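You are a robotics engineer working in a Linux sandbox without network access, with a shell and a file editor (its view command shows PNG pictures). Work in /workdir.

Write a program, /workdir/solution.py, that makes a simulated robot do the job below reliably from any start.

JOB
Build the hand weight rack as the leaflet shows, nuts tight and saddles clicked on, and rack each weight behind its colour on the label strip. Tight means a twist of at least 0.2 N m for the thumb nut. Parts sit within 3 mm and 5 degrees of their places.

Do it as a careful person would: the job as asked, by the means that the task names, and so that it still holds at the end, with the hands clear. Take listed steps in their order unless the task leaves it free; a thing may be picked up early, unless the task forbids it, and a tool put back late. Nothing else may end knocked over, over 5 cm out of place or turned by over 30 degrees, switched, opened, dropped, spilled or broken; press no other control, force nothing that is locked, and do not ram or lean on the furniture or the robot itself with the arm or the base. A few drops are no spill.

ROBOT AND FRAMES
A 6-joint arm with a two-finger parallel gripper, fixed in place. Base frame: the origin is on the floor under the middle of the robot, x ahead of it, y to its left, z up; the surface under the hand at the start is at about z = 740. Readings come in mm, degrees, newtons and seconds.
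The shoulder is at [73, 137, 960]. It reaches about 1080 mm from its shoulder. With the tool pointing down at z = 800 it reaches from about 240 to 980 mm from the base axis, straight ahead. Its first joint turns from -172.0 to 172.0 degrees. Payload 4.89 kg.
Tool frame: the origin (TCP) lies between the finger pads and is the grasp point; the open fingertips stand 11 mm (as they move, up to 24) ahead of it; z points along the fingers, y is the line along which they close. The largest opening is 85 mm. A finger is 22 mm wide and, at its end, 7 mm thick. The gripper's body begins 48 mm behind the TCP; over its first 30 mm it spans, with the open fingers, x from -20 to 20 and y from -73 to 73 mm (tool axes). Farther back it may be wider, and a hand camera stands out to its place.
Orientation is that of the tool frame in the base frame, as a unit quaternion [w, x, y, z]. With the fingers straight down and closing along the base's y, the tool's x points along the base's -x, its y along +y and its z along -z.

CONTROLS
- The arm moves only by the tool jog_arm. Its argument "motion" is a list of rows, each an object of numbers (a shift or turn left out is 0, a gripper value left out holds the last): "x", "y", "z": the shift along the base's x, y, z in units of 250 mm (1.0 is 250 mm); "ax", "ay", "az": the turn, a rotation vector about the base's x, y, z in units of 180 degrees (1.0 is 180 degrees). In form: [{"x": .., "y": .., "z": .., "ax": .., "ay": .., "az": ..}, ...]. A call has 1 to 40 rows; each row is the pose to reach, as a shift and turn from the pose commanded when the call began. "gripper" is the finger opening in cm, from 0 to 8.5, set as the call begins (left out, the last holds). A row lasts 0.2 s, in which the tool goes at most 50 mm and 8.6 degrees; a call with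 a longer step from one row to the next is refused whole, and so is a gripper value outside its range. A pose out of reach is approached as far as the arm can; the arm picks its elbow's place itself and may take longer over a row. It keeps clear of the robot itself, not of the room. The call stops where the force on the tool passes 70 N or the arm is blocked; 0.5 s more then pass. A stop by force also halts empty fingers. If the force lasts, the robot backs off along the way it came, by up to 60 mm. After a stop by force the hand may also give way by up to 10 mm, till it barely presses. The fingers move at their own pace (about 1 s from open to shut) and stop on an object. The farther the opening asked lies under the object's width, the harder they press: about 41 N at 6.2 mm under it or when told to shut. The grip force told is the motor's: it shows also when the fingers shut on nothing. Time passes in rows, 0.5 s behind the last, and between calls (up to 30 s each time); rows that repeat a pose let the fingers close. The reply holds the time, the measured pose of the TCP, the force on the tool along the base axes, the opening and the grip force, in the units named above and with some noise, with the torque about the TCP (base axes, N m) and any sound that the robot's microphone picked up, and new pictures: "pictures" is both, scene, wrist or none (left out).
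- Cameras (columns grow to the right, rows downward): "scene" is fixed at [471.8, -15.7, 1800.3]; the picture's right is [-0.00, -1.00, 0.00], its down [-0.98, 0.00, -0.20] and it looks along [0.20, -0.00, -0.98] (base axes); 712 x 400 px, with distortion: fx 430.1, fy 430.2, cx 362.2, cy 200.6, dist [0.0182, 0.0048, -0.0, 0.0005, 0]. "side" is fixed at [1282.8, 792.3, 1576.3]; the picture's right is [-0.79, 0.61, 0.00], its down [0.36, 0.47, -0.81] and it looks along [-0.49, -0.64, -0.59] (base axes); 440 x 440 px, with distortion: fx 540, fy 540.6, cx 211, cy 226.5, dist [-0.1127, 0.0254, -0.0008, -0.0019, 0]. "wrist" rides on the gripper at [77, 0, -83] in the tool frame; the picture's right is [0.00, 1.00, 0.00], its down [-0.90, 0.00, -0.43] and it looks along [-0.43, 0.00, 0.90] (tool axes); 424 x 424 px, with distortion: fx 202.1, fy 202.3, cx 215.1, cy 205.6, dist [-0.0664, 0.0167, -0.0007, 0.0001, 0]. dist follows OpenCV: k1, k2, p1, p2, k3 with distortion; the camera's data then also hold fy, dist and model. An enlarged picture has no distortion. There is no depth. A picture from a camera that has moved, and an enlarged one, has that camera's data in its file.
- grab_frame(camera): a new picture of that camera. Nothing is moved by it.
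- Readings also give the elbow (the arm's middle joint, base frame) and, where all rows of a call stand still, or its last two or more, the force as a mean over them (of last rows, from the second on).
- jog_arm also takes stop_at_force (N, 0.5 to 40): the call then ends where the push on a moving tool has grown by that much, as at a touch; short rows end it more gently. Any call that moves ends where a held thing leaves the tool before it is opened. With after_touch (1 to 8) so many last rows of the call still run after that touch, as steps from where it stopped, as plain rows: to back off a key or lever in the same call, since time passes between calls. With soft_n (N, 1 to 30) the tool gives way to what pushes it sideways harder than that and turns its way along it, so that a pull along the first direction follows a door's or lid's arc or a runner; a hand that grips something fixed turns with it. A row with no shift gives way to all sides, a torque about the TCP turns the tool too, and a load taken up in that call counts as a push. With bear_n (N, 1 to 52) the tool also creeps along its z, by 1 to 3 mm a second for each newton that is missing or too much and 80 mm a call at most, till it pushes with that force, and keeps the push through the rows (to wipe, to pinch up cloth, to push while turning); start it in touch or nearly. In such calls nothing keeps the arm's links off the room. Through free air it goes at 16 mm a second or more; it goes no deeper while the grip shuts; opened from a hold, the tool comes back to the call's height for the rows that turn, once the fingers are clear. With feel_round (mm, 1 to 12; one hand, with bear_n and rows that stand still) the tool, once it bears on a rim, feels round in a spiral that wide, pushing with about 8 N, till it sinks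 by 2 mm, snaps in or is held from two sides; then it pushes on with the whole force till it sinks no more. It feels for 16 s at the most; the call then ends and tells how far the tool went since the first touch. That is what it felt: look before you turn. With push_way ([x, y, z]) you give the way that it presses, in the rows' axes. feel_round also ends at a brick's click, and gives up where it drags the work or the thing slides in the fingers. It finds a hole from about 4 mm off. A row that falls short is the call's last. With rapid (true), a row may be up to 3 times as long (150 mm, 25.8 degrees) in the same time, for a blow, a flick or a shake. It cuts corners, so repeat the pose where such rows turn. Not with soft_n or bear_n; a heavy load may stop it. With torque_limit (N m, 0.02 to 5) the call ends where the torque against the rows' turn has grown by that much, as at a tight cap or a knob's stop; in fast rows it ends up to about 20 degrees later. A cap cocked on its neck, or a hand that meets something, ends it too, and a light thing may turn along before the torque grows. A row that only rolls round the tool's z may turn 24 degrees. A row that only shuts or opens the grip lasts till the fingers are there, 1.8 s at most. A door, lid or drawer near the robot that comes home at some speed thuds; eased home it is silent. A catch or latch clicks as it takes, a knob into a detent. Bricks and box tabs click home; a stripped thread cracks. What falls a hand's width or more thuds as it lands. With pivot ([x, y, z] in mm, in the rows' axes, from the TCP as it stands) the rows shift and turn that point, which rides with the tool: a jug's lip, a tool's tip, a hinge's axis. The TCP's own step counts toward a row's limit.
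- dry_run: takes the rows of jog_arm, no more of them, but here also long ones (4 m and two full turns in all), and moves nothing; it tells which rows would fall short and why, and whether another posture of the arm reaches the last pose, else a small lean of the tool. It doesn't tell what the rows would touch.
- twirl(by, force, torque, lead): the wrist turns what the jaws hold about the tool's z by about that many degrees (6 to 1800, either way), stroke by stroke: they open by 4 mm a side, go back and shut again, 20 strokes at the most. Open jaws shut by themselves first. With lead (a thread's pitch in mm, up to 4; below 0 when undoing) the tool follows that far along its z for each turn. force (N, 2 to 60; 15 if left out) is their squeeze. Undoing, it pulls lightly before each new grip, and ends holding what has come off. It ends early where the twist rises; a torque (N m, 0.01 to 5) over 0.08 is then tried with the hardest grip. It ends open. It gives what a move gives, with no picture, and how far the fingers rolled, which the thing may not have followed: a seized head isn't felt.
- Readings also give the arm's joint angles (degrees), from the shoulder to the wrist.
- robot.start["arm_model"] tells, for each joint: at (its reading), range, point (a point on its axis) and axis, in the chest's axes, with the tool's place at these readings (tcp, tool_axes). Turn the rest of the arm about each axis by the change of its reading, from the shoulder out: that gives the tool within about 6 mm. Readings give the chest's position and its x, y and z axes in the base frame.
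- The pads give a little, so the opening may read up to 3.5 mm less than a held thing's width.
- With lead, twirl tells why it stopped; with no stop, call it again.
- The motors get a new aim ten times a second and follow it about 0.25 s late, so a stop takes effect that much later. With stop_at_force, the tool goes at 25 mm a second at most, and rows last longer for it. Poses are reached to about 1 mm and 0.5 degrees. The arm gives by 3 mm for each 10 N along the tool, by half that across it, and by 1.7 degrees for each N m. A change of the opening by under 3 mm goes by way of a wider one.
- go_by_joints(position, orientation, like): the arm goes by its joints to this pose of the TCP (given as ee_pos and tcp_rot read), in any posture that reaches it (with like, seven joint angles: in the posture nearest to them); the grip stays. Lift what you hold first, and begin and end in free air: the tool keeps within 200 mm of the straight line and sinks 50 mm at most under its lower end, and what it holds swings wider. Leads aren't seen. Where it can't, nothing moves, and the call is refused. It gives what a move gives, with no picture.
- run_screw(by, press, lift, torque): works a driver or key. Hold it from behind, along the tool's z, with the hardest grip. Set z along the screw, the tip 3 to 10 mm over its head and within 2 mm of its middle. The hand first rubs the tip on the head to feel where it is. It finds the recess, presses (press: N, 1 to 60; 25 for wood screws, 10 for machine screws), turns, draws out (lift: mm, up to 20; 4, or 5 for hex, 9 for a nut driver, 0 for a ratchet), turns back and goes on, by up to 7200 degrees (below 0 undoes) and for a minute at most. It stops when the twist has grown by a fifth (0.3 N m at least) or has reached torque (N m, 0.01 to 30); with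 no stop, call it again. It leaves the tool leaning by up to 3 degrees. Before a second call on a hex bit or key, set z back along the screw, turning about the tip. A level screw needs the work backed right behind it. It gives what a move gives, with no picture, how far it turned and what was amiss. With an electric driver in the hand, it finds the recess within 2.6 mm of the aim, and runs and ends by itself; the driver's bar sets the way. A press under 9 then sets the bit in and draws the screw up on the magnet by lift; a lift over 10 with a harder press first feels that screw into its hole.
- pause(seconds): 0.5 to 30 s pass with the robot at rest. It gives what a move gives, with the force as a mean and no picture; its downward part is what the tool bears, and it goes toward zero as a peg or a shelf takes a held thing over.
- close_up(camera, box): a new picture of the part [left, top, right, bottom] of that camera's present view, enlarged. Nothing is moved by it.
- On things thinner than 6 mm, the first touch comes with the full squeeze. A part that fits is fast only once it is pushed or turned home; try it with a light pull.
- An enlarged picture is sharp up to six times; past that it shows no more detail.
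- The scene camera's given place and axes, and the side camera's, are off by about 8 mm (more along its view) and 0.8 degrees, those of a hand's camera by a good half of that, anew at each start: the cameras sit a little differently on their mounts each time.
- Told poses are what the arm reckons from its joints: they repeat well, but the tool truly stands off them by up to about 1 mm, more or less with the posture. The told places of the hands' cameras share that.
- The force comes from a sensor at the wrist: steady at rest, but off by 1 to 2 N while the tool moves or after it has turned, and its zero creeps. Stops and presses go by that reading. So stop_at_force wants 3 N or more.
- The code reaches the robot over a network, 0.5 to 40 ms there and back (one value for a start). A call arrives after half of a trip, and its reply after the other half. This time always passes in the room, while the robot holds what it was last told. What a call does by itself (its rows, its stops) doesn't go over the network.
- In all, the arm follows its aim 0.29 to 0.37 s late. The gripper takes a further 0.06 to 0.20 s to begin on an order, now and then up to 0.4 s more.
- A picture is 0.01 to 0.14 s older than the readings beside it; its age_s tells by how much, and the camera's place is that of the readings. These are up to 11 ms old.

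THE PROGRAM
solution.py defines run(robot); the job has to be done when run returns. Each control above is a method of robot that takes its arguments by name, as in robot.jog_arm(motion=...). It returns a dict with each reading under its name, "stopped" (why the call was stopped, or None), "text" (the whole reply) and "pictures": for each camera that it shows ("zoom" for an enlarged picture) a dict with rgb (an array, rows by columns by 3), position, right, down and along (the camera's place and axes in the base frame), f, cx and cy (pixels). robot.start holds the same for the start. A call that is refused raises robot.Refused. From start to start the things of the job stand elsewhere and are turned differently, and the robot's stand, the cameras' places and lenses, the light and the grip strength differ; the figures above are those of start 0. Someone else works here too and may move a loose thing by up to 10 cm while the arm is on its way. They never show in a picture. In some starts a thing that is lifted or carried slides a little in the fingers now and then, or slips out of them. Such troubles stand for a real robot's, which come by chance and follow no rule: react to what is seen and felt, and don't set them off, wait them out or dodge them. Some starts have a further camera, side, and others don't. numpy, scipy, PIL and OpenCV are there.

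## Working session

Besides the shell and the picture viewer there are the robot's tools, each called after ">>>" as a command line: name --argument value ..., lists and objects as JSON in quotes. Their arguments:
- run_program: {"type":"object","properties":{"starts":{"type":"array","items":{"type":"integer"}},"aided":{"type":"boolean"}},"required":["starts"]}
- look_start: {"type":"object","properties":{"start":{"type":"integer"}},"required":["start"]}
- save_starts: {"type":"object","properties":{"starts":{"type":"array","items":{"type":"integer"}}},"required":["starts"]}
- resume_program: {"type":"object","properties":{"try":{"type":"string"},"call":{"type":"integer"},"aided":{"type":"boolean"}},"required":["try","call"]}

Start 0 reads:
time_s: 0.0
ee_pos: [553.0, 87.9, 1037.4]
tcp_rot: [0.001, 0.001, 1.0, -0.001]
contact_force: [0.0, 0.0, 0.0]
ft_torque: [0.0, 0.0, 0.0]
finger_gap: 85.2
gripper_force: 0.0
joint angles: [-5.4, 0.6, 0.0, 105.0, 105.7, 90.1, -5.3]
elbow: [65.1, 6.9, 1384.8]
chest position: [-0.1, 0.2, 959.9]
chest axes: [[1.0, -0.0002, 0.0], [0.0002, 1.0, 0.0], [0.0, 0.0, 1.0]]
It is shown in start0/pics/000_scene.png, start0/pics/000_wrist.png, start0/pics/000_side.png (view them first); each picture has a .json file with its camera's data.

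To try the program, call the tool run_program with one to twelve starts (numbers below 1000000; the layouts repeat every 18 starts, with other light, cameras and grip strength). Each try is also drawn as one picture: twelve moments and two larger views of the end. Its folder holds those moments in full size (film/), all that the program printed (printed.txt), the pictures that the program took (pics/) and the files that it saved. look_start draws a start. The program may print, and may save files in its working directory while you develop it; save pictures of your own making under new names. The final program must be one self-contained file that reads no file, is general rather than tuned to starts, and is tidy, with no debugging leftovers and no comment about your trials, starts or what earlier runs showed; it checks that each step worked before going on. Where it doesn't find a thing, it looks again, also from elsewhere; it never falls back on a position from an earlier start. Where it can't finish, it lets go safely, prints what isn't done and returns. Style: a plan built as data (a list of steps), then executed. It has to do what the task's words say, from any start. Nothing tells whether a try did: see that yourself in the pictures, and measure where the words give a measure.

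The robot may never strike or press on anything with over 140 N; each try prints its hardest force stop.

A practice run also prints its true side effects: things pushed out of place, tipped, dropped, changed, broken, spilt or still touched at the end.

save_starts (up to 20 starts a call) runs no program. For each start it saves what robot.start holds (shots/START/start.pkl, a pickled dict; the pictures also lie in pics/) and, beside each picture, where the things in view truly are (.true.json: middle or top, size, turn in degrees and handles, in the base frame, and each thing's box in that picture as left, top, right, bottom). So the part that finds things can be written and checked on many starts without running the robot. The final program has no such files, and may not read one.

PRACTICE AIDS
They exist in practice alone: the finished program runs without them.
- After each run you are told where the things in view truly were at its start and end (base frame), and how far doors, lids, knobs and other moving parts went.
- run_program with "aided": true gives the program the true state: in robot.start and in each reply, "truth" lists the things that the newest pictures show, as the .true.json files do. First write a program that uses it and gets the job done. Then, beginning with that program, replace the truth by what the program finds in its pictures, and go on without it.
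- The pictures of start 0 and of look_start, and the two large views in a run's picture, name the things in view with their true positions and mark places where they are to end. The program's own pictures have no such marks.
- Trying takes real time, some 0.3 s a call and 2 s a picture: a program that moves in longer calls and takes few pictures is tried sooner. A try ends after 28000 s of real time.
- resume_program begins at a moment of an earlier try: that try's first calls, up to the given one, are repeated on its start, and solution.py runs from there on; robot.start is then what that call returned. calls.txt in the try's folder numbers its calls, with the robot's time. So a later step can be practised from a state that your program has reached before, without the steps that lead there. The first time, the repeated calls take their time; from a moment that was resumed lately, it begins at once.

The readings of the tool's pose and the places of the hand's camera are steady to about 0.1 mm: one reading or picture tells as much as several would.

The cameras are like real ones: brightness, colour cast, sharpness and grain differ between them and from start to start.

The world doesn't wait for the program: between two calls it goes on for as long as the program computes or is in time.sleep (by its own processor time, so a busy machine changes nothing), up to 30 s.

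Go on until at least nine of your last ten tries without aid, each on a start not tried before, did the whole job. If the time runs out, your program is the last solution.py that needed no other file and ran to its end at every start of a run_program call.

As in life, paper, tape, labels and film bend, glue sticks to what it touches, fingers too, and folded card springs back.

```bash
cd /workdir; ls -laR . | head -50; cat start0/pics/*.json; nproc; free -g; python3 -c "import cv2, numpy, scipy, sys; print(cv2.__version__, numpy.__version__, scipy.__version__, sys.version)"
```

```text
.:
total 16
drwxr-xr-x  4 agent agent 4096 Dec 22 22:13 .
drwxr-xr-x 22 root  root  4096 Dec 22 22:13 ..
drwxr-xr-x  2 agent agent 4096 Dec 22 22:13 pics
drwxr-xr-x  3 agent agent 4096 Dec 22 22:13 start0

./pics:
total 8
drwxr-xr-x 2 agent agent 4096 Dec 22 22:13 .
drwxr-xr-x 4 agent agent 4096 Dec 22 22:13 ..

./start0:
total 12
drwxr-xr-x 3 agent agent 4096 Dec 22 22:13 .
drwxr-xr-x 4 agent agent 4096 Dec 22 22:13 ..
drwxr-xr-x 2 agent agent 4096 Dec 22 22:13 pics

./start0/pics:
total 1008
drwxr-xr-x 2 agent agent   4096 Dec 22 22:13 .
drwxr-xr-x 3 agent agent   4096 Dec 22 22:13 ..
-rw-r--r-- 1 agent agent    269 Jan  1  1970 000_scene.json
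-rw-r--r-- 1 agent agent 442954 Jan  1  1970 000_scene.png
-rw-r--r-- 1 agent agent    276 Jan  1  1970 000_side.json
-rw-r--r-- 1 agent agent 303761 Jan  1  1970 000_side.png
-rw-r--r-- 1 agent agent    267 Jan  1  1970 000_wrist.json
-rw-r--r-- 1 agent agent 256396 Jan  1  1970 000_wrist.png
{"position": [471.8, -15.7, 1800.3], "right": [-0.0027, -1.0, 0.0], "down": [-0.9797, 0.0026, -0.2006], "along": [0.2006, -0.0005, -0.9797], "f": 430.1, "cx": 362.2, "cy": 200.6, "fy": 430.2, "dist": [0.0182, 0.0048, -0.0, 0.0005, 0], "model": "radial", "age_s": 0.031}{"position": [1282.8, 792.3, 1576.3], "right": [-0.7891, 0.6143, 0.0], "down": [0.3643, 0.468, -0.8051], "along": [-0.4946, -0.6354, -0.5931], "f": 540.0, "cx": 211.0, "cy": 226.5, "fy": 540.6, "dist": [-0.1127, 0.0254, -0.0008, -0.0019, 0], "model": "radial", "age_s": 0.019}{"position": [475.0, 88.1, 1120.7], "right": [0.0022, 1.0, -0.002], "down": [0.9028, -0.0011, 0.43], "along": [0.43, -0.0028, -0.9028], "f": 202.1, "cx": 215.1, "cy": 205.6, "fy": 202.3, "dist": [-0.0664, 0.0167, -0.0007, 0.0001, 0], "model": "radial", "age_s": 0.04}2
               total        used        free      shared  buff/cache   available
Mem:               3           0           3           0           0           3
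Swap:              0           0           0
4.12.0 2.3.5 1.16.1 3.13.15 (main, Aug  5 2026, 12:25:43) [GCC 15.3.0]
```

View /workdir/start0/pics/000_scene.png

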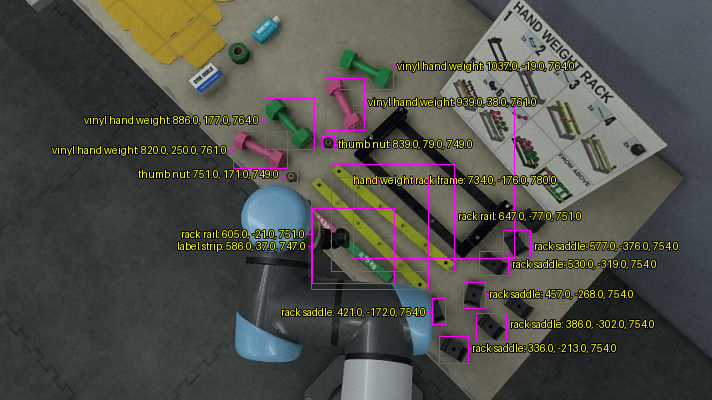

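View /workdir/start0/pics/000_wrist.png

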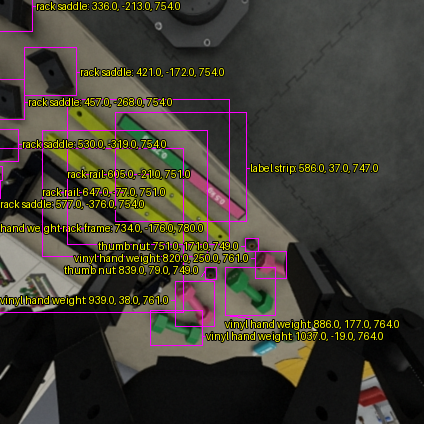

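View /workdir/start0/pics/000_side.png

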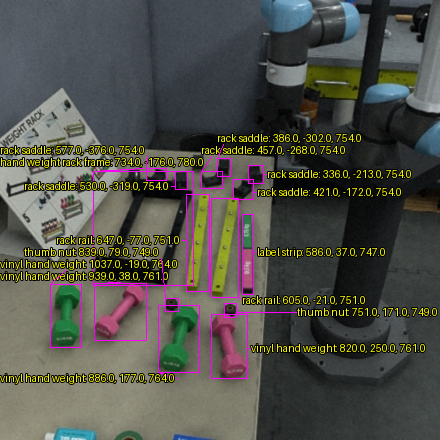

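>>> save_starts --starts '[0,1,2,3,4,5,6,7,8,9,10,11,12,13,14,15,16,17]'

```text
shots/0: start.pkl, pics/000_scene.true.json, pics/000_wrist.true.json, pics/000_side.true.json
shots/1: start.pkl, pics/000_scene.true.json, pics/000_wrist.true.json, pics/000_side.true.json
shots/2: start.pkl, pics/000_scene.true.json, pics/000_wrist.true.json, pics/000_side.true.json
shots/3: start.pkl, pics/000_scene.true.json, pics/000_wrist.true.json, pics/000_side.true.json
shots/4: start.pkl, pics/000_scene.true.json, pics/000_wrist.true.json, pics/000_side.true.json
shots/5: start.pkl, pics/000_scene.true.json, pics/000_wrist.true.json, pics/000_side.true.json
shots/6: start.pkl, pics/000_scene.true.json, pics/000_wrist.true.json, pics/000_side.true.json
shots/7: start.pkl, pics/000_scene.true.json, pics/000_wrist.true.json, pics/000_side.true.json
shots/8: start.pkl, pics/000_scene.true.json, pics/000_wrist.true.json, pics/000_side.true.json
shots/9: start.pkl, pics/000_scene.true.json, pics/000_wrist.true.json, pics/000_side.true.json
shots/10: start.pkl, pics/000_scene.true.json, pics/000_wrist.true.json, pics/000_side.true.json
shots/11: start.pkl, pics/000_scene.true.json, pics/000_wrist.true.json, pics/000_side.true.json
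shots/12: start.pkl, pics/000_scene.true.json, pics/000_wrist.true.json, pics/000_side.true.json
shots/13: start.pkl, pics/000_scene.true.json, pics/000_wrist.true.json, pics/000_side.true.json
shots/14: start.pkl, pics/000_scene.true.json, pics/000_wrist.true.json, pics/000_side.true.json
shots/15: start.pkl, pics/000_scene.true.json, pics/000_wrist.true.json, pics/000_side.true.json
shots/16: start.pkl, pics/000_scene.true.json, pics/000_wrist.true.json, pics/000_side.true.json
shots/17: start.pkl, pics/000_scene.true.json, pics/000_wrist.true.json, pics/000_side.true.json
```

```bash
cd /workdir; ls -R shots | head -30; cat shots/0/pics/*scene.true.json; python3 -c "
import pickle
d=pickle.load(open('shots/0/start.pkl','rb'))
for k,v in d.items():
    if k!='pictures': print(k,v)
print({k:{a:(b if a!='rgb' else b.shape) for a,b in v.items()} for k,v in d['pictures'].items()})
"
```

```text
shots:
0
1
10
11
12
13
14
15
16
17
2
3
4
5
6
7
8
9

shots/0:
pics
start.pkl

shots/0/pics:
000_scene.json
000_scene.png
000_scene.true.json
000_side.json
000_side.png
{"time_s": 0.0, "things": [{"name": "hand weight rack frame", "centre": [734.0, -176.0, 780.0], "size": [372.0, 170.0, 80.0], "yaw": -135.0, "tilt": 0, "foot_top_z": [740.0, 820.0], "box": [353, 105, 514, 258]}, {"name": "rack rail", "centre": [647.0, -77.0, 751.0], "size": [376.0, 25.0, 23.0], "yaw": -132.0, "tilt": 0, "foot_top_z": [740.0, 763.0], "box": [331, 164, 454, 271]}, {"name": "rack rail", "centre": [605.0, -21.0, 751.0], "size": [376.0, 25.0, 23.0], "yaw": -135.0, "tilt": 0, "foot_top_z": [740.0, 763.0], "box": [311, 177, 428, 289]}, {"name": "label strip", "centre": [586.0, 37.0, 747.0], "size": [290.0, 24.0, 14.0], "yaw": -131.0, "tilt": 0, "foot_top_z": [740.0, 754.0], "box": [312, 208, 394, 283]}, {"name":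 "vinyl hand weight", "centre": [939.0, 38.0, 761.0], "size": [49.0, 130.0, 42.0], "yaw": -64.0, "tilt": 0, "foot_top_z": [740.0, 782.0], "box": [325, 78, 364, 130]}, {"name": "vinyl hand weight", "centre": [820.0, 250.0, 761.0], "size": [49.0, 130.0, 42.0], "yaw": -28.0, "tilt": 0, "foot_top_z": [740.0, 782.0], "box": [233, 131, 287, 168]}, {"name": "vinyl hand weight", "centre": [1037.0, -19.0, 764.0], "size": [55.0, 135.0, 48.0], "yaw": -29.0, "tilt": 0, "foot_top_z": [740.0, 788.0], "box": [339, 49, 393, 89]}, {"name": "vinyl hand weight", "centre": [886.0, 177.0, 764.0], "size": [55.0, 135.0, 48.0], "yaw": -48.0, "tilt": 0, "foot_top_z": [740.0, 788.0], "box": [265, 98, 314, 149]}, {"name": "thumb nut", "centre": [751.0, 171.0, 749.0], "size": [27.0, 26.0, 18.0], "yaw": -132.0, "tilt": 0, "foot_top_z": [740.0, 758.0], "box": [285, 171, 297, 183]}, {"name": "rack saddle", "centre": [421.0, -172.0, 754.0], "size": [52.0, 33.0, 28.0], "yaw": -162.0, "tilt": 0, "foot_top_z": [740.0, 768.0], "box": [432, 298, 445, 324]}, {"name": "rack saddle", "centre": [457.0, -268.0, 754.0], "size": [52.0, 33.0, 28.0], "yaw": 163.0, "tilt": 0, "foot_top_z": [740.0, 768.0], "box": [463, 282, 485, 308]}, {"name": "rack saddle", "centre": [530.0, -319.0, 754.0], "size": [52.0, 33.0, 28.0], "yaw": 55.0, "tilt": 0, "foot_top_z": [740.0, 768.0], "box": [479, 251, 508, 275]}, {"name": "rack saddle", "centre": [577.0, -376.0, 754.0], "size": [52.0, 33.0, 28.0], "yaw": -153.0, "tilt": 0, "foot_top_z": [740.0, 768.0], "box": [503, 230, 530, 257]}, {"name": "thumb nut", "centre": [839.0, 79.0, 749.0], "size": [27.0, 26.0, 18.0], "yaw": -150.0, "tilt": 0, "foot_top_z": [740.0, 758.0], "box": [322, 136, 334, 149]}, {"name": "rack saddle", "centre": [336.0, -213.0, 754.0], "size": [52.0, 33.0, 28.0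], "yaw": -121.0, "tilt": 0, "foot_top_z": [740.0, 768.0], "box": [439, 336, 468, 363]}, {"name": "rack saddle", "centre": [386.0, -302.0, 754.0], "size": [52.0, 33.0, 28.0], "yaw": -135.0, "tilt": 0, "foot_top_z": [740.0, 768.0], "box": [476, 313, 506, 341]}]}stopped None
text time_s: 0.0
ee_pos: [553.0, 87.9, 1037.4]
tcp_rot: [0.001, 0.001, 1.0, -0.001]
contact_force: [0.0, 0.0, 0.0]
ft_torque: [0.0, 0.0, 0.0]
finger_gap: 85.2
gripper_force: 0.0
joint angles: [-5.4, 0.6, 0.0, 105.0, 105.7, 90.1, -5.3]
elbow: [65.1, 6.9, 1384.8]
chest position: [-0.1, 0.2, 959.9]
chest axes: [[1.0, -0.0002, 0.0], [0.0002, 1.0, 0.0], [0.0, 0.0, 1.0]]
time_s 0.0
ee_pos [553.0, 87.9, 1037.4]
tcp_rot [0.001, 0.001, 1.0, -0.001]
contact_force [0.0, 0.0, 0.0]
ft_torque [0.0, 0.0, 0.0]
finger_gap 85.2
gripper_force 0.0
joint angles [-5.4, 0.6, 0.0, 105.0, 105.7, 90.1, -5.3]
elbow [65.1, 6.9, 1384.8]
chest position [-0.1, 0.2, 959.9]
chest axes [[1.0, -0.0002, 0.0], [0.0002, 1.0, 0.0], [0.0, 0.0, 1.0]]
arm_model {'at': [-5.39, 0.65, 0.0, 105.0, 105.71, 90.08, -5.29], 'range': [[-170.0, 170.0], [-95.0, 112.0], [0.0, 0.0], [2.0, 164.0], [-66.0, 273.0], [-170.0, 170.0], [-175.0, 175.0]], 'point': [[60.0, 0.0, 0.0], [73.0, 137.4, 0.0], [73.0, 137.4, 0.0], [65.4, 6.5, 425.0], [441.2, -28.9, 319.3], [453.2, 97.5, 319.3], [552.8, 88.0, 219.4]], 'axis': [[0.0, 0.0, 1.0], [0.0939, 0.9956, 0.0], [0.0, 0.0, 0.0], [0.0939, 0.9956, 0.0], [-0.0939, -0.9956, 0.0], [-0.9956, 0.0939, -0.0012], [0.001, -0.0014, -1.0]], 'slides': [False, False, False, False, False, False, False], 'tcp': [553.0, 87.8, 77.4], 'tool_axes': [[-1.0, 0.0017, -0.001], [0.0017, 1.0, -0.0014], [0.001, -0.0014, -1.0]]}
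{'scene': {'position': array([ 471.8,  -15.7, 1800.3]), 'right': array([-0.0027, -1.    ,  0.    ]), 'down': array([-0.9797,  0.0026, -0.2006]), 'along': array([ 2.006e-01, -5.000e-04, -9.797e-01]), 'f': 430.1, 'cx': 362.2, 'cy': 200.6, 'fy': 430.2, 'dist': array([ 0.0182,  0.0048, -0.    ,  0.0005,  0.    ]), 'model': 'radial', 'age_s': 0.031, 'rgb': (400, 712, 3)}, 'wrist': {'position': array([ 475. ,   88.1, 1120.7]), 'right': array([ 0.0022,  1.    , -0.002 ]), 'down': array([ 0.9028, -0.0011,  0.43  ]), 'along': array([ 0.43  , -0.0028, -0.9028]), 'f': 202.1, 'cx': 215.1, 'cy': 205.6, 'fy': 202.3, 'dist': array([-0.0664,  0.0167, -0.0007,  0.0001,  0.    ]), 'model': 'radial', 'age_s': 0.04, 'rgb': (424, 424, 3)}, 'side': {'position': array([1282.8,  792.3, 1576.3]), 'right': array([-0.7891,  0.6143,  0.    ]), 'down': array([ 0.3643,  0.468 , -0.8051]), 'along': array([-0.4946, -0.6354, -0.5931]), 'f': 540.0, 'cx': 211.0, 'cy': 226.5, 'fy': 540.6, 'dist': array([-0.1127,  0.0254, -0.0008, -0.0019,  0.    ]), 'model': 'radial', 'age_s': 0.019, 'rgb': (440, 440, 3)}}
```

```bash
cd /workdir; mkdir -p v; cat > solution.py <<'E'
import numpy as np
def run(robot):
    print(robot.start.get('truth'))
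    for box in ([430,0,680,220],[440,0,560,110],[440,70,560,180],[540,40,680,160],[520,120,640,220],[340,90,530,270],[420,210,560,370],[220,40,400,190],[300,150,460,300]):
        r=robot.close_up(camera='scene',box=box)
        print(r['text'], {k:v for k,v in r['pictures']['zoom'].items() if k!='rgb'}, r['pictures']['zoom']['rgb'].shape)
    r=robot.close_up(camera='side',box=[0,80,130,280])
    r=robot.close_up(camera='side',box=[80,150,270,320])
E
python3 -c "
import cv2,numpy as np
for g in range(3):
    ims=[cv2.imread(f'shots/{i}/pics/000_scene.png') for i in range(g*6,g*6+6)]
    cv2.imwrite(f'v/m{g}.png',np.vstack([np.hstack(ims[i:i+2]) for i in (0,2,4)]))
"
```

```text
(no output)
```

>>> run_program --starts '[0]' --aided true

```text
start 0: the program ran to its end; ended at 0 s after 11 calls; force stops 0; side effects: none; picture: runs/002_start0/film.png
truly, at the start (base frame, mm): hand weight rack frame middle [734.0, -176.0, 780.0], turned -135.0 degrees; rack rail middle [647.0, -77.0, 751.0], turned -132.0 degrees; rack rail middle [605.0, -21.0, 751.0], turned -135.0 degrees; label strip middle [586.0, 37.0, 747.0], turned -131.0 degrees; vinyl hand weight middle [939.0, 38.0, 761.0], turned -64.0 degrees; vinyl hand weight middle [820.0, 250.0, 761.0], turned -28.0 degrees; vinyl hand weight middle [1037.0, -19.0, 764.0], turned -29.0 degrees; vinyl hand weight middle [886.0, 177.0, 764.0], turned -48.0 degrees; thumb nut middle [751.0, 171.0, 749.0], turned -132.0 degrees; rack saddle middle [421.0, -172.0, 754.0], turned -162.0 degrees; rack saddle middle [457.0, -268.0, 754.0], turned 163.0 degrees; rack saddle middle [530.0, -319.0, 754.0], turned 55.0 degrees; rack saddle middle [577.0, -376.0, 754.0], turned -153.0 degrees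; thumb nut middle [839.0, 79.0, 749.0], turned -150.0 degrees; rack saddle middle [336.0, -213.0, 754.0], turned -121.0 degrees; rack saddle middle [386.0, -302.0, 754.0], turned -135.0 degrees
truly, at the end (base frame, mm): hand weight rack frame middle [734.0, -176.0, 780.0], turned -135.0 degrees; rack rail middle [647.0, -77.0, 751.0], turned -132.0 degrees; rack rail middle [605.0, -21.0, 751.0], turned -135.0 degrees; label strip middle [586.0, 37.0, 747.0], turned -131.0 degrees; vinyl hand weight middle [939.0, 38.0, 761.0], turned -64.0 degrees; vinyl hand weight middle [820.0, 250.0, 761.0], turned -28.0 degrees; vinyl hand weight middle [1037.0, -19.0, 764.0], turned -29.0 degrees; vinyl hand weight middle [886.0, 177.0, 764.0], turned -48.0 degrees; thumb nut middle [751.0, 171.0, 749.0], turned -132.0 degrees; rack saddle middle [421.0, -172.0, 754.0], turned -162.0 degrees; rack saddle middle [457.0, -268.0, 754.0], turned 163.0 degrees; rack saddle middle [530.0, -319.0, 754.0], turned 55.0 degrees; rack saddle middle [577.0, -376.0, 754.0], turned -153.0 degrees; thumb nut middle [839.0, 79.0, 749.0], turned -150.0 degrees; rack saddle middle [336.0, -213.0, 754.0], turned -121.0 degrees; rack saddle middle [386.0, -302.0, 754.0], turned -135.0 degrees
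f': 781.1, 'cx': 58.0, 'cy': 362.4, 'age_s': 0.014} (398, 712, 3)
3.63 times; it has an f, cx and cy of its own {'position': array([ 471.8,  -15.7, 1800.3]), 'right': array([-0.0027, -1.    ,  0.    ]), 'down': array([-0.9797,  0.0026, -0.2006]), 'along': array([ 2.006e-01, -5.000e-04, -9.797e-01]), 'f': 1562.3, 'cx': -141.8, 'cy': 724.9, 'age_s': 0.044} (398, 712, 3)
3.62 times; it has an f, cx and cy of its own {'position': array([ 471.8,  -15.7, 1800.3]), 'right': array([-0.0027, -1.    ,  0.    ]), 'down': array([-0.9797,  0.0026, -0.2006]), 'along': array([ 2.006e-01, -5.000e-04, -9.797e-01]), 'f': 1558.9, 'cx': -141.5, 'cy': 471.9, 'age_s': 0.041} (398, 712, 3)
3.33 times; it has an f, cx and cy of its own {'position': array([ 471.8,  -15.7, 1800.3]), 'right': array([-0.0027, -1.    ,  0.    ]), 'down': array([-0.9797,  0.0026, -0.2006]), 'along': array([ 2.006e-01, -5.000e-04, -9.797e-01]), 'f': 1432.8, 'cx': -461.1, 'cy': 531.3, 'age_s': 0.037} (398, 712, 3)
3.99 times; it has an f, cx and cy of its own {'position': array([ 471.8,  -15.7, 1800.3]), 'right': array([-0.0027, -1.    ,  0.    ]), 'down': array([-0.9797,  0.0026, -0.2006]), 'along': array([ 2.006e-01, -5.000e-04, -9.797e-01]), 'f': 1717.5, 'cx': -507.5, 'cy': 320.5, 'age_s': 0.034} (398, 712, 3)
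2.21 times; it has an f, cx and cy of its own {'position': array([ 471.8,  -15.7, 1800.3]), 'right': array([-0.0027, -1.    ,  0.    ]), 'down': array([-0.9797,  0.0026, -0.2006]), 'along': array([ 2.006e-01, -5.000e-04, -9.797e-01]), 'f': 951.3, 'cx': 195.5, 'cy': 244.2, 'age_s': 0.021} (398, 712, 3)
2.49 times; it has an f, cx and cy of its own {'position': array([ 471.8,  -15.7, 1800.3]), 'right': array([-0.0027, -1.    ,  0.    ]), 'down': array([-0.9797,  0.0026, -0.2006]), 'along': array([ 2.006e-01, -5.000e-04, -9.797e-01]), 'f': 1072.8, 'cx': 38.6, 'cy': -23.4, 'age_s': 0.017} (398, 712, 3)
2.66 times; it has an f, cx and cy of its own {'position': array([ 471.8,  -15.7, 1800.3]), 'right': array([-0.0027, -1.    ,  0.    ]), 'down': array([-0.9797,  0.0026, -0.2006]), 'along': array([ 2.006e-01, -5.000e-04, -9.797e-01]), 'f': 1143.8, 'cx': 494.5, 'cy': 425.7, 'age_s': 0.014} (398, 712, 3)
2.65 times; it has an f, cx and cy of its own {'position': array([ 471.8,  -15.7, 1800.3]), 'right': array([-0.0027, -1.    ,  0.    ]), 'down': array([-0.9797,  0.0026, -0.2006]), 'along': array([ 2.006e-01, -5.000e-04, -9.797e-01]), 'f': 1141.3, 'cx': 308.9, 'cy': 134.2, 'age_s': 0.034} (398, 712, 3)
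```

View /workdir/v/m0.png

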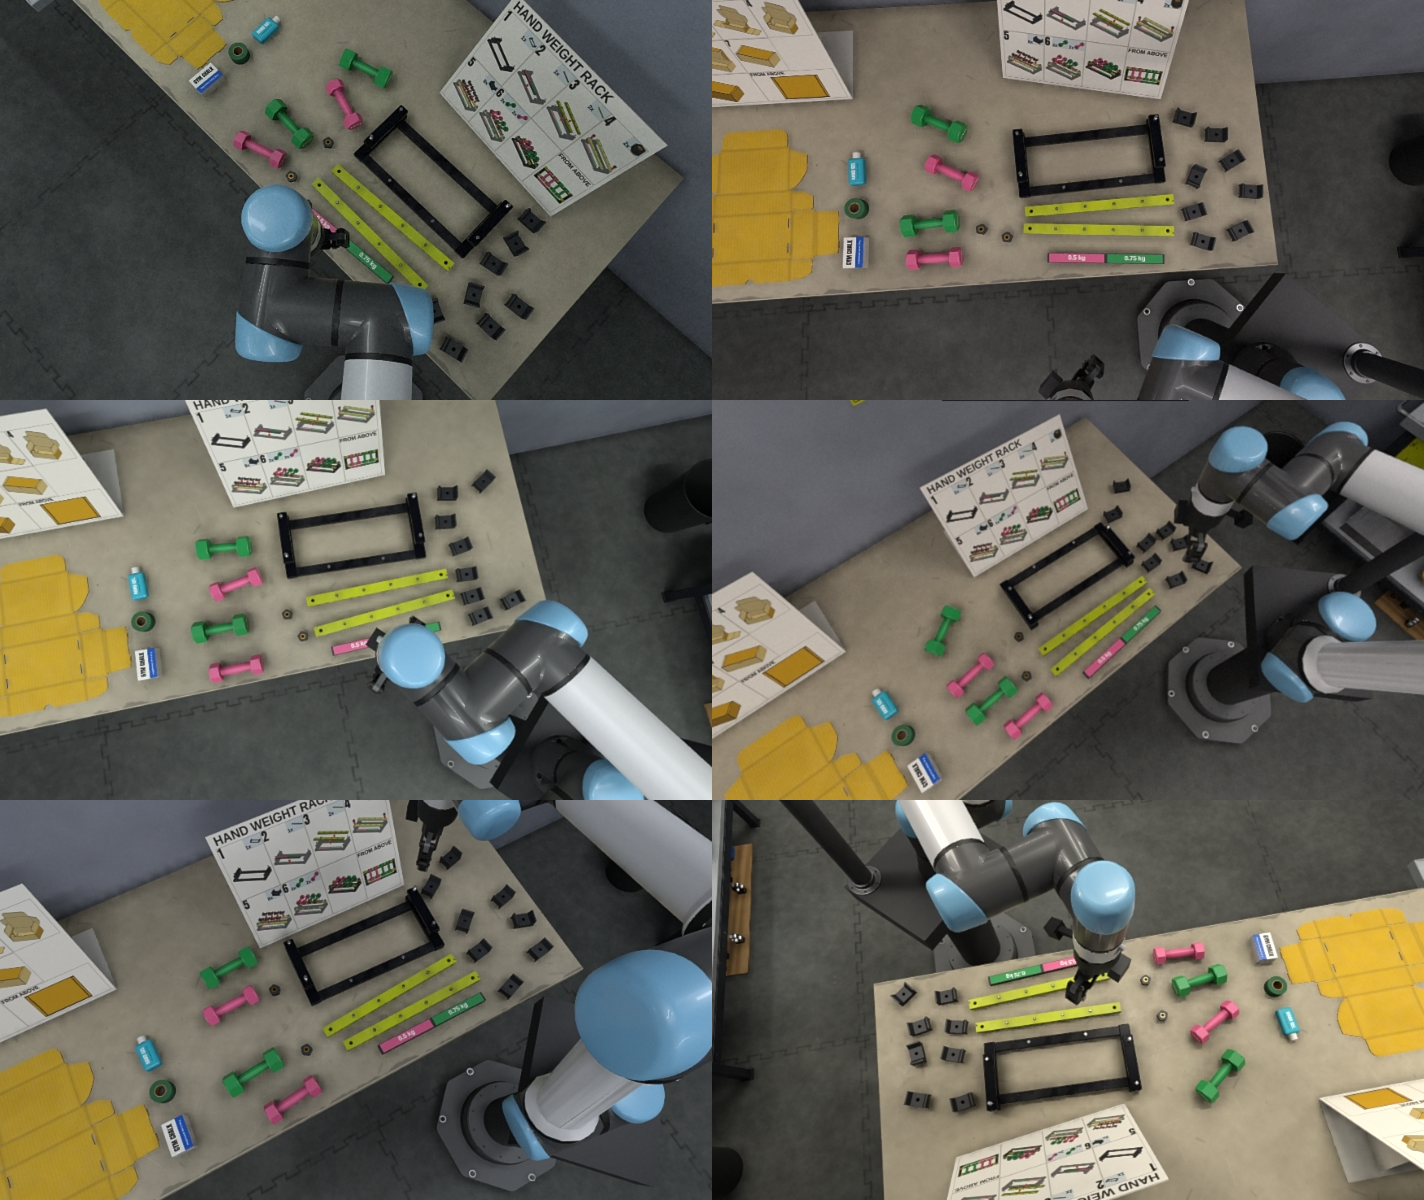

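View /workdir/v/m1.png

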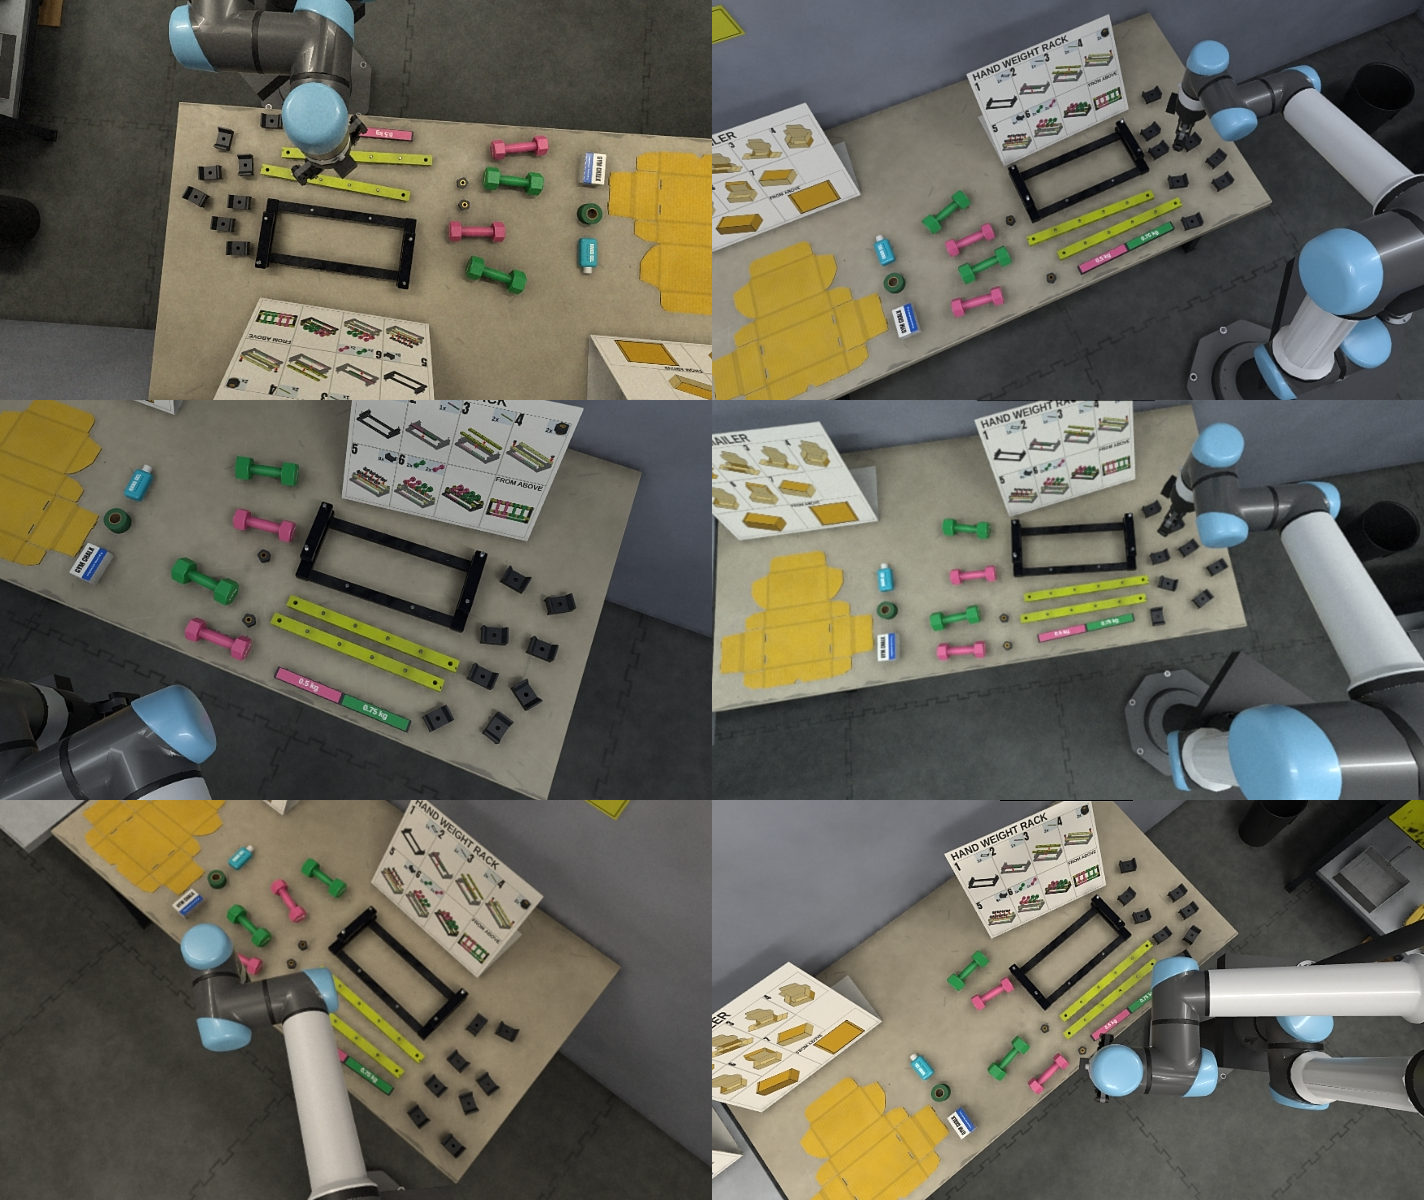

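View /workdir/v/m2.png

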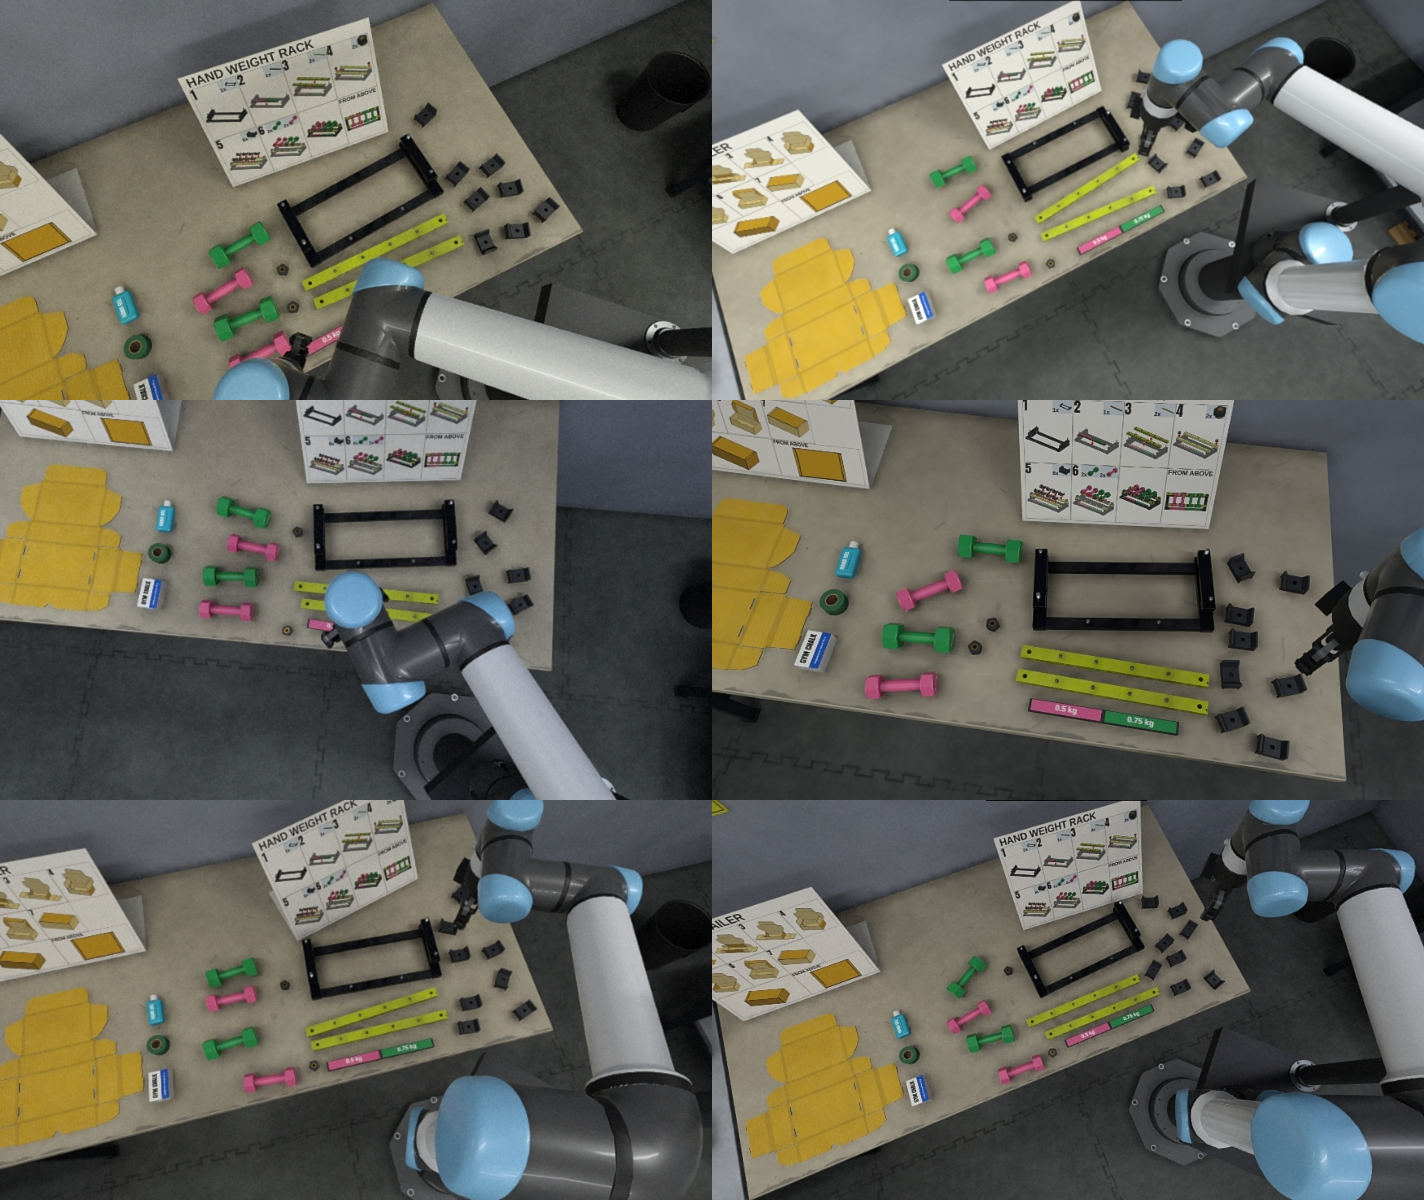

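```bash
cd /workdir; ls -R runs | head -60; cat runs/002_start0/calls.txt; head -c 3000 runs/002_start0/printed.txt
```

```text
runs:
002_start0

runs/002_start0:
calls.txt
film
film.png
pics
printed.txt
solution.py

runs/002_start0/film:
00_0s.png
01_0s.png
02_0s.png
03_0s.png
04_0s.png
05_0s.png
06_0s.png
07_0s.png
08_0s.png
09_0s.png
10_0s.png
11_0s.png

runs/002_start0/pics:
000_scene.json
000_scene.png
000_side.json
000_side.png
000_wrist.json
000_wrist.png
001_zoom.json
001_zoom.png
002_zoom.json
002_zoom.png
003_zoom.json
003_zoom.png
004_zoom.json
004_zoom.png
005_zoom.json
005_zoom.png
006_zoom.json
006_zoom.png
007_zoom.json
007_zoom.png
008_zoom.json
008_zoom.png
009_zoom.json
009_zoom.png
010_zoom.json
010_zoom.png
011_zoom.json
011_zoom.png
1 0.1 s close_up
2 0.1 s close_up
3 0.1 s close_up
4 0.1 s close_up
5 0.2 s close_up
6 0.2 s close_up
7 0.2 s close_up
8 0.2 s close_up
9 0.3 s close_up
10 0.3 s close_up
11 0.3 s close_up
[{'name': 'hand weight rack frame', 'centre': [734.0, -176.0, 780.0], 'size': [372.0, 170.0, 80.0], 'yaw': -135.0, 'tilt': 0, 'foot_top_z': [740.0, 820.0]}, {'name': 'rack rail', 'centre': [647.0, -77.0, 751.0], 'size': [376.0, 25.0, 23.0], 'yaw': -132.0, 'tilt': 0, 'foot_top_z': [740.0, 763.0]}, {'name': 'rack rail', 'centre': [605.0, -21.0, 751.0], 'size': [376.0, 25.0, 23.0], 'yaw': -135.0, 'tilt': 0, 'foot_top_z': [740.0, 763.0]}, {'name': 'label strip', 'centre': [586.0, 37.0, 747.0], 'size': [290.0, 24.0, 14.0], 'yaw': -131.0, 'tilt': 0, 'foot_top_z': [740.0, 754.0]}, {'name': 'vinyl hand weight', 'centre': [939.0, 38.0, 761.0], 'size': [49.0, 130.0, 42.0], 'yaw': -64.0, 'tilt': 0, 'foot_top_z': [740.0, 782.0]}, {'name': 'vinyl hand weight', 'centre': [820.0, 250.0, 761.0], 'size': [49.0, 130.0, 42.0], 'yaw': -28.0, 'tilt': 0, 'foot_top_z':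 [740.0, 782.0]}, {'name': 'vinyl hand weight', 'centre': [1037.0, -19.0, 764.0], 'size': [55.0, 135.0, 48.0], 'yaw': -29.0, 'tilt': 0, 'foot_top_z': [740.0, 788.0]}, {'name': 'vinyl hand weight', 'centre': [886.0, 177.0, 764.0], 'size': [55.0, 135.0, 48.0], 'yaw': -48.0, 'tilt': 0, 'foot_top_z': [740.0, 788.0]}, {'name': 'thumb nut', 'centre': [751.0, 171.0, 749.0], 'size': [27.0, 26.0, 18.0], 'yaw': -132.0, 'tilt': 0, 'foot_top_z': [740.0, 758.0]}, {'name': 'rack saddle', 'centre': [421.0, -172.0, 754.0], 'size': [52.0, 33.0, 28.0], 'yaw': -162.0, 'tilt': 0, 'foot_top_z': [740.0, 768.0]}, {'name': 'rack saddle', 'centre': [457.0, -268.0, 754.0], 'size': [52.0, 33.0, 28.0], 'yaw': 163.0, 'tilt': 0, 'foot_top_z': [740.0, 768.0]}, {'name': 'rack saddle', 'centre': [530.0, -319.0, 754.0], 'size': [52.0, 33.0, 28.0], 'yaw': 55.0, 'tilt': 0, 'foot_top_z': [740.0, 768.0]}, {'name': 'rack saddle', 'centre': [577.0, -376.0, 754.0], 'size': [52.0, 33.0, 28.0], 'yaw': -153.0, 'tilt': 0, 'foot_top_z': [740.0, 768.0]}, {'name': 'thumb nut', 'centre': [839.0, 79.0, 749.0], 'size': [27.0, 26.0, 18.0], 'yaw': -150.0, 'tilt': 0, 'foot_top_z': [740.0, 758.0]}, {'name': 'rack saddle', 'centre': [336.0, -213.0, 754.0], 'size': [52.0, 33.0, 28.0], 'yaw': -121.0, 'tilt': 0, 'foot_top_z': [740.0, 768.0]}, {'name': 'rack saddle', 'centre': [386.0, -302.0, 754.0], 'size': [52.0, 33.0, 28.0], 'yaw': -135.0, 'tilt': 0, 'foot_top_z': [740.0, 768.0]}]
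1.82 times; it has an f, cx and cy of its own {'position': array([ 471.8,  -15.7, 1800.3]), 'right': array([-0.0027, -1.    ,  0.    ]), 'down': array([-0.9797,  0.0026, -0.2006]), 'along': array([ 2.006e-01, -5.000e-04, -9.797e-01]), 'f': 781.1, 'cx': 58.0, 'cy': 362.4, 'age_s': 0.014} (398, 712, 3)
3.63 times; it has an f, cx and cy of its own {'position': array([ 471.8,  -15.7, 1800.3]), 'right': array([-0.0027, -1.    ,  0.    ]), 'down': array([-0.9797,  0.0026, -0.2006]), 'along': array([ 2.006e-01, -5.000e-04, -9.797e-01]), 'f': 1562.3, 'cx': -141.8, 'cy': 724.9, 'age_s': 0.044} (398, 712, 3)
3.62 times; it has an f, cx and cy of its own {'position': array([ 471.8,  -15.7, 1800
```

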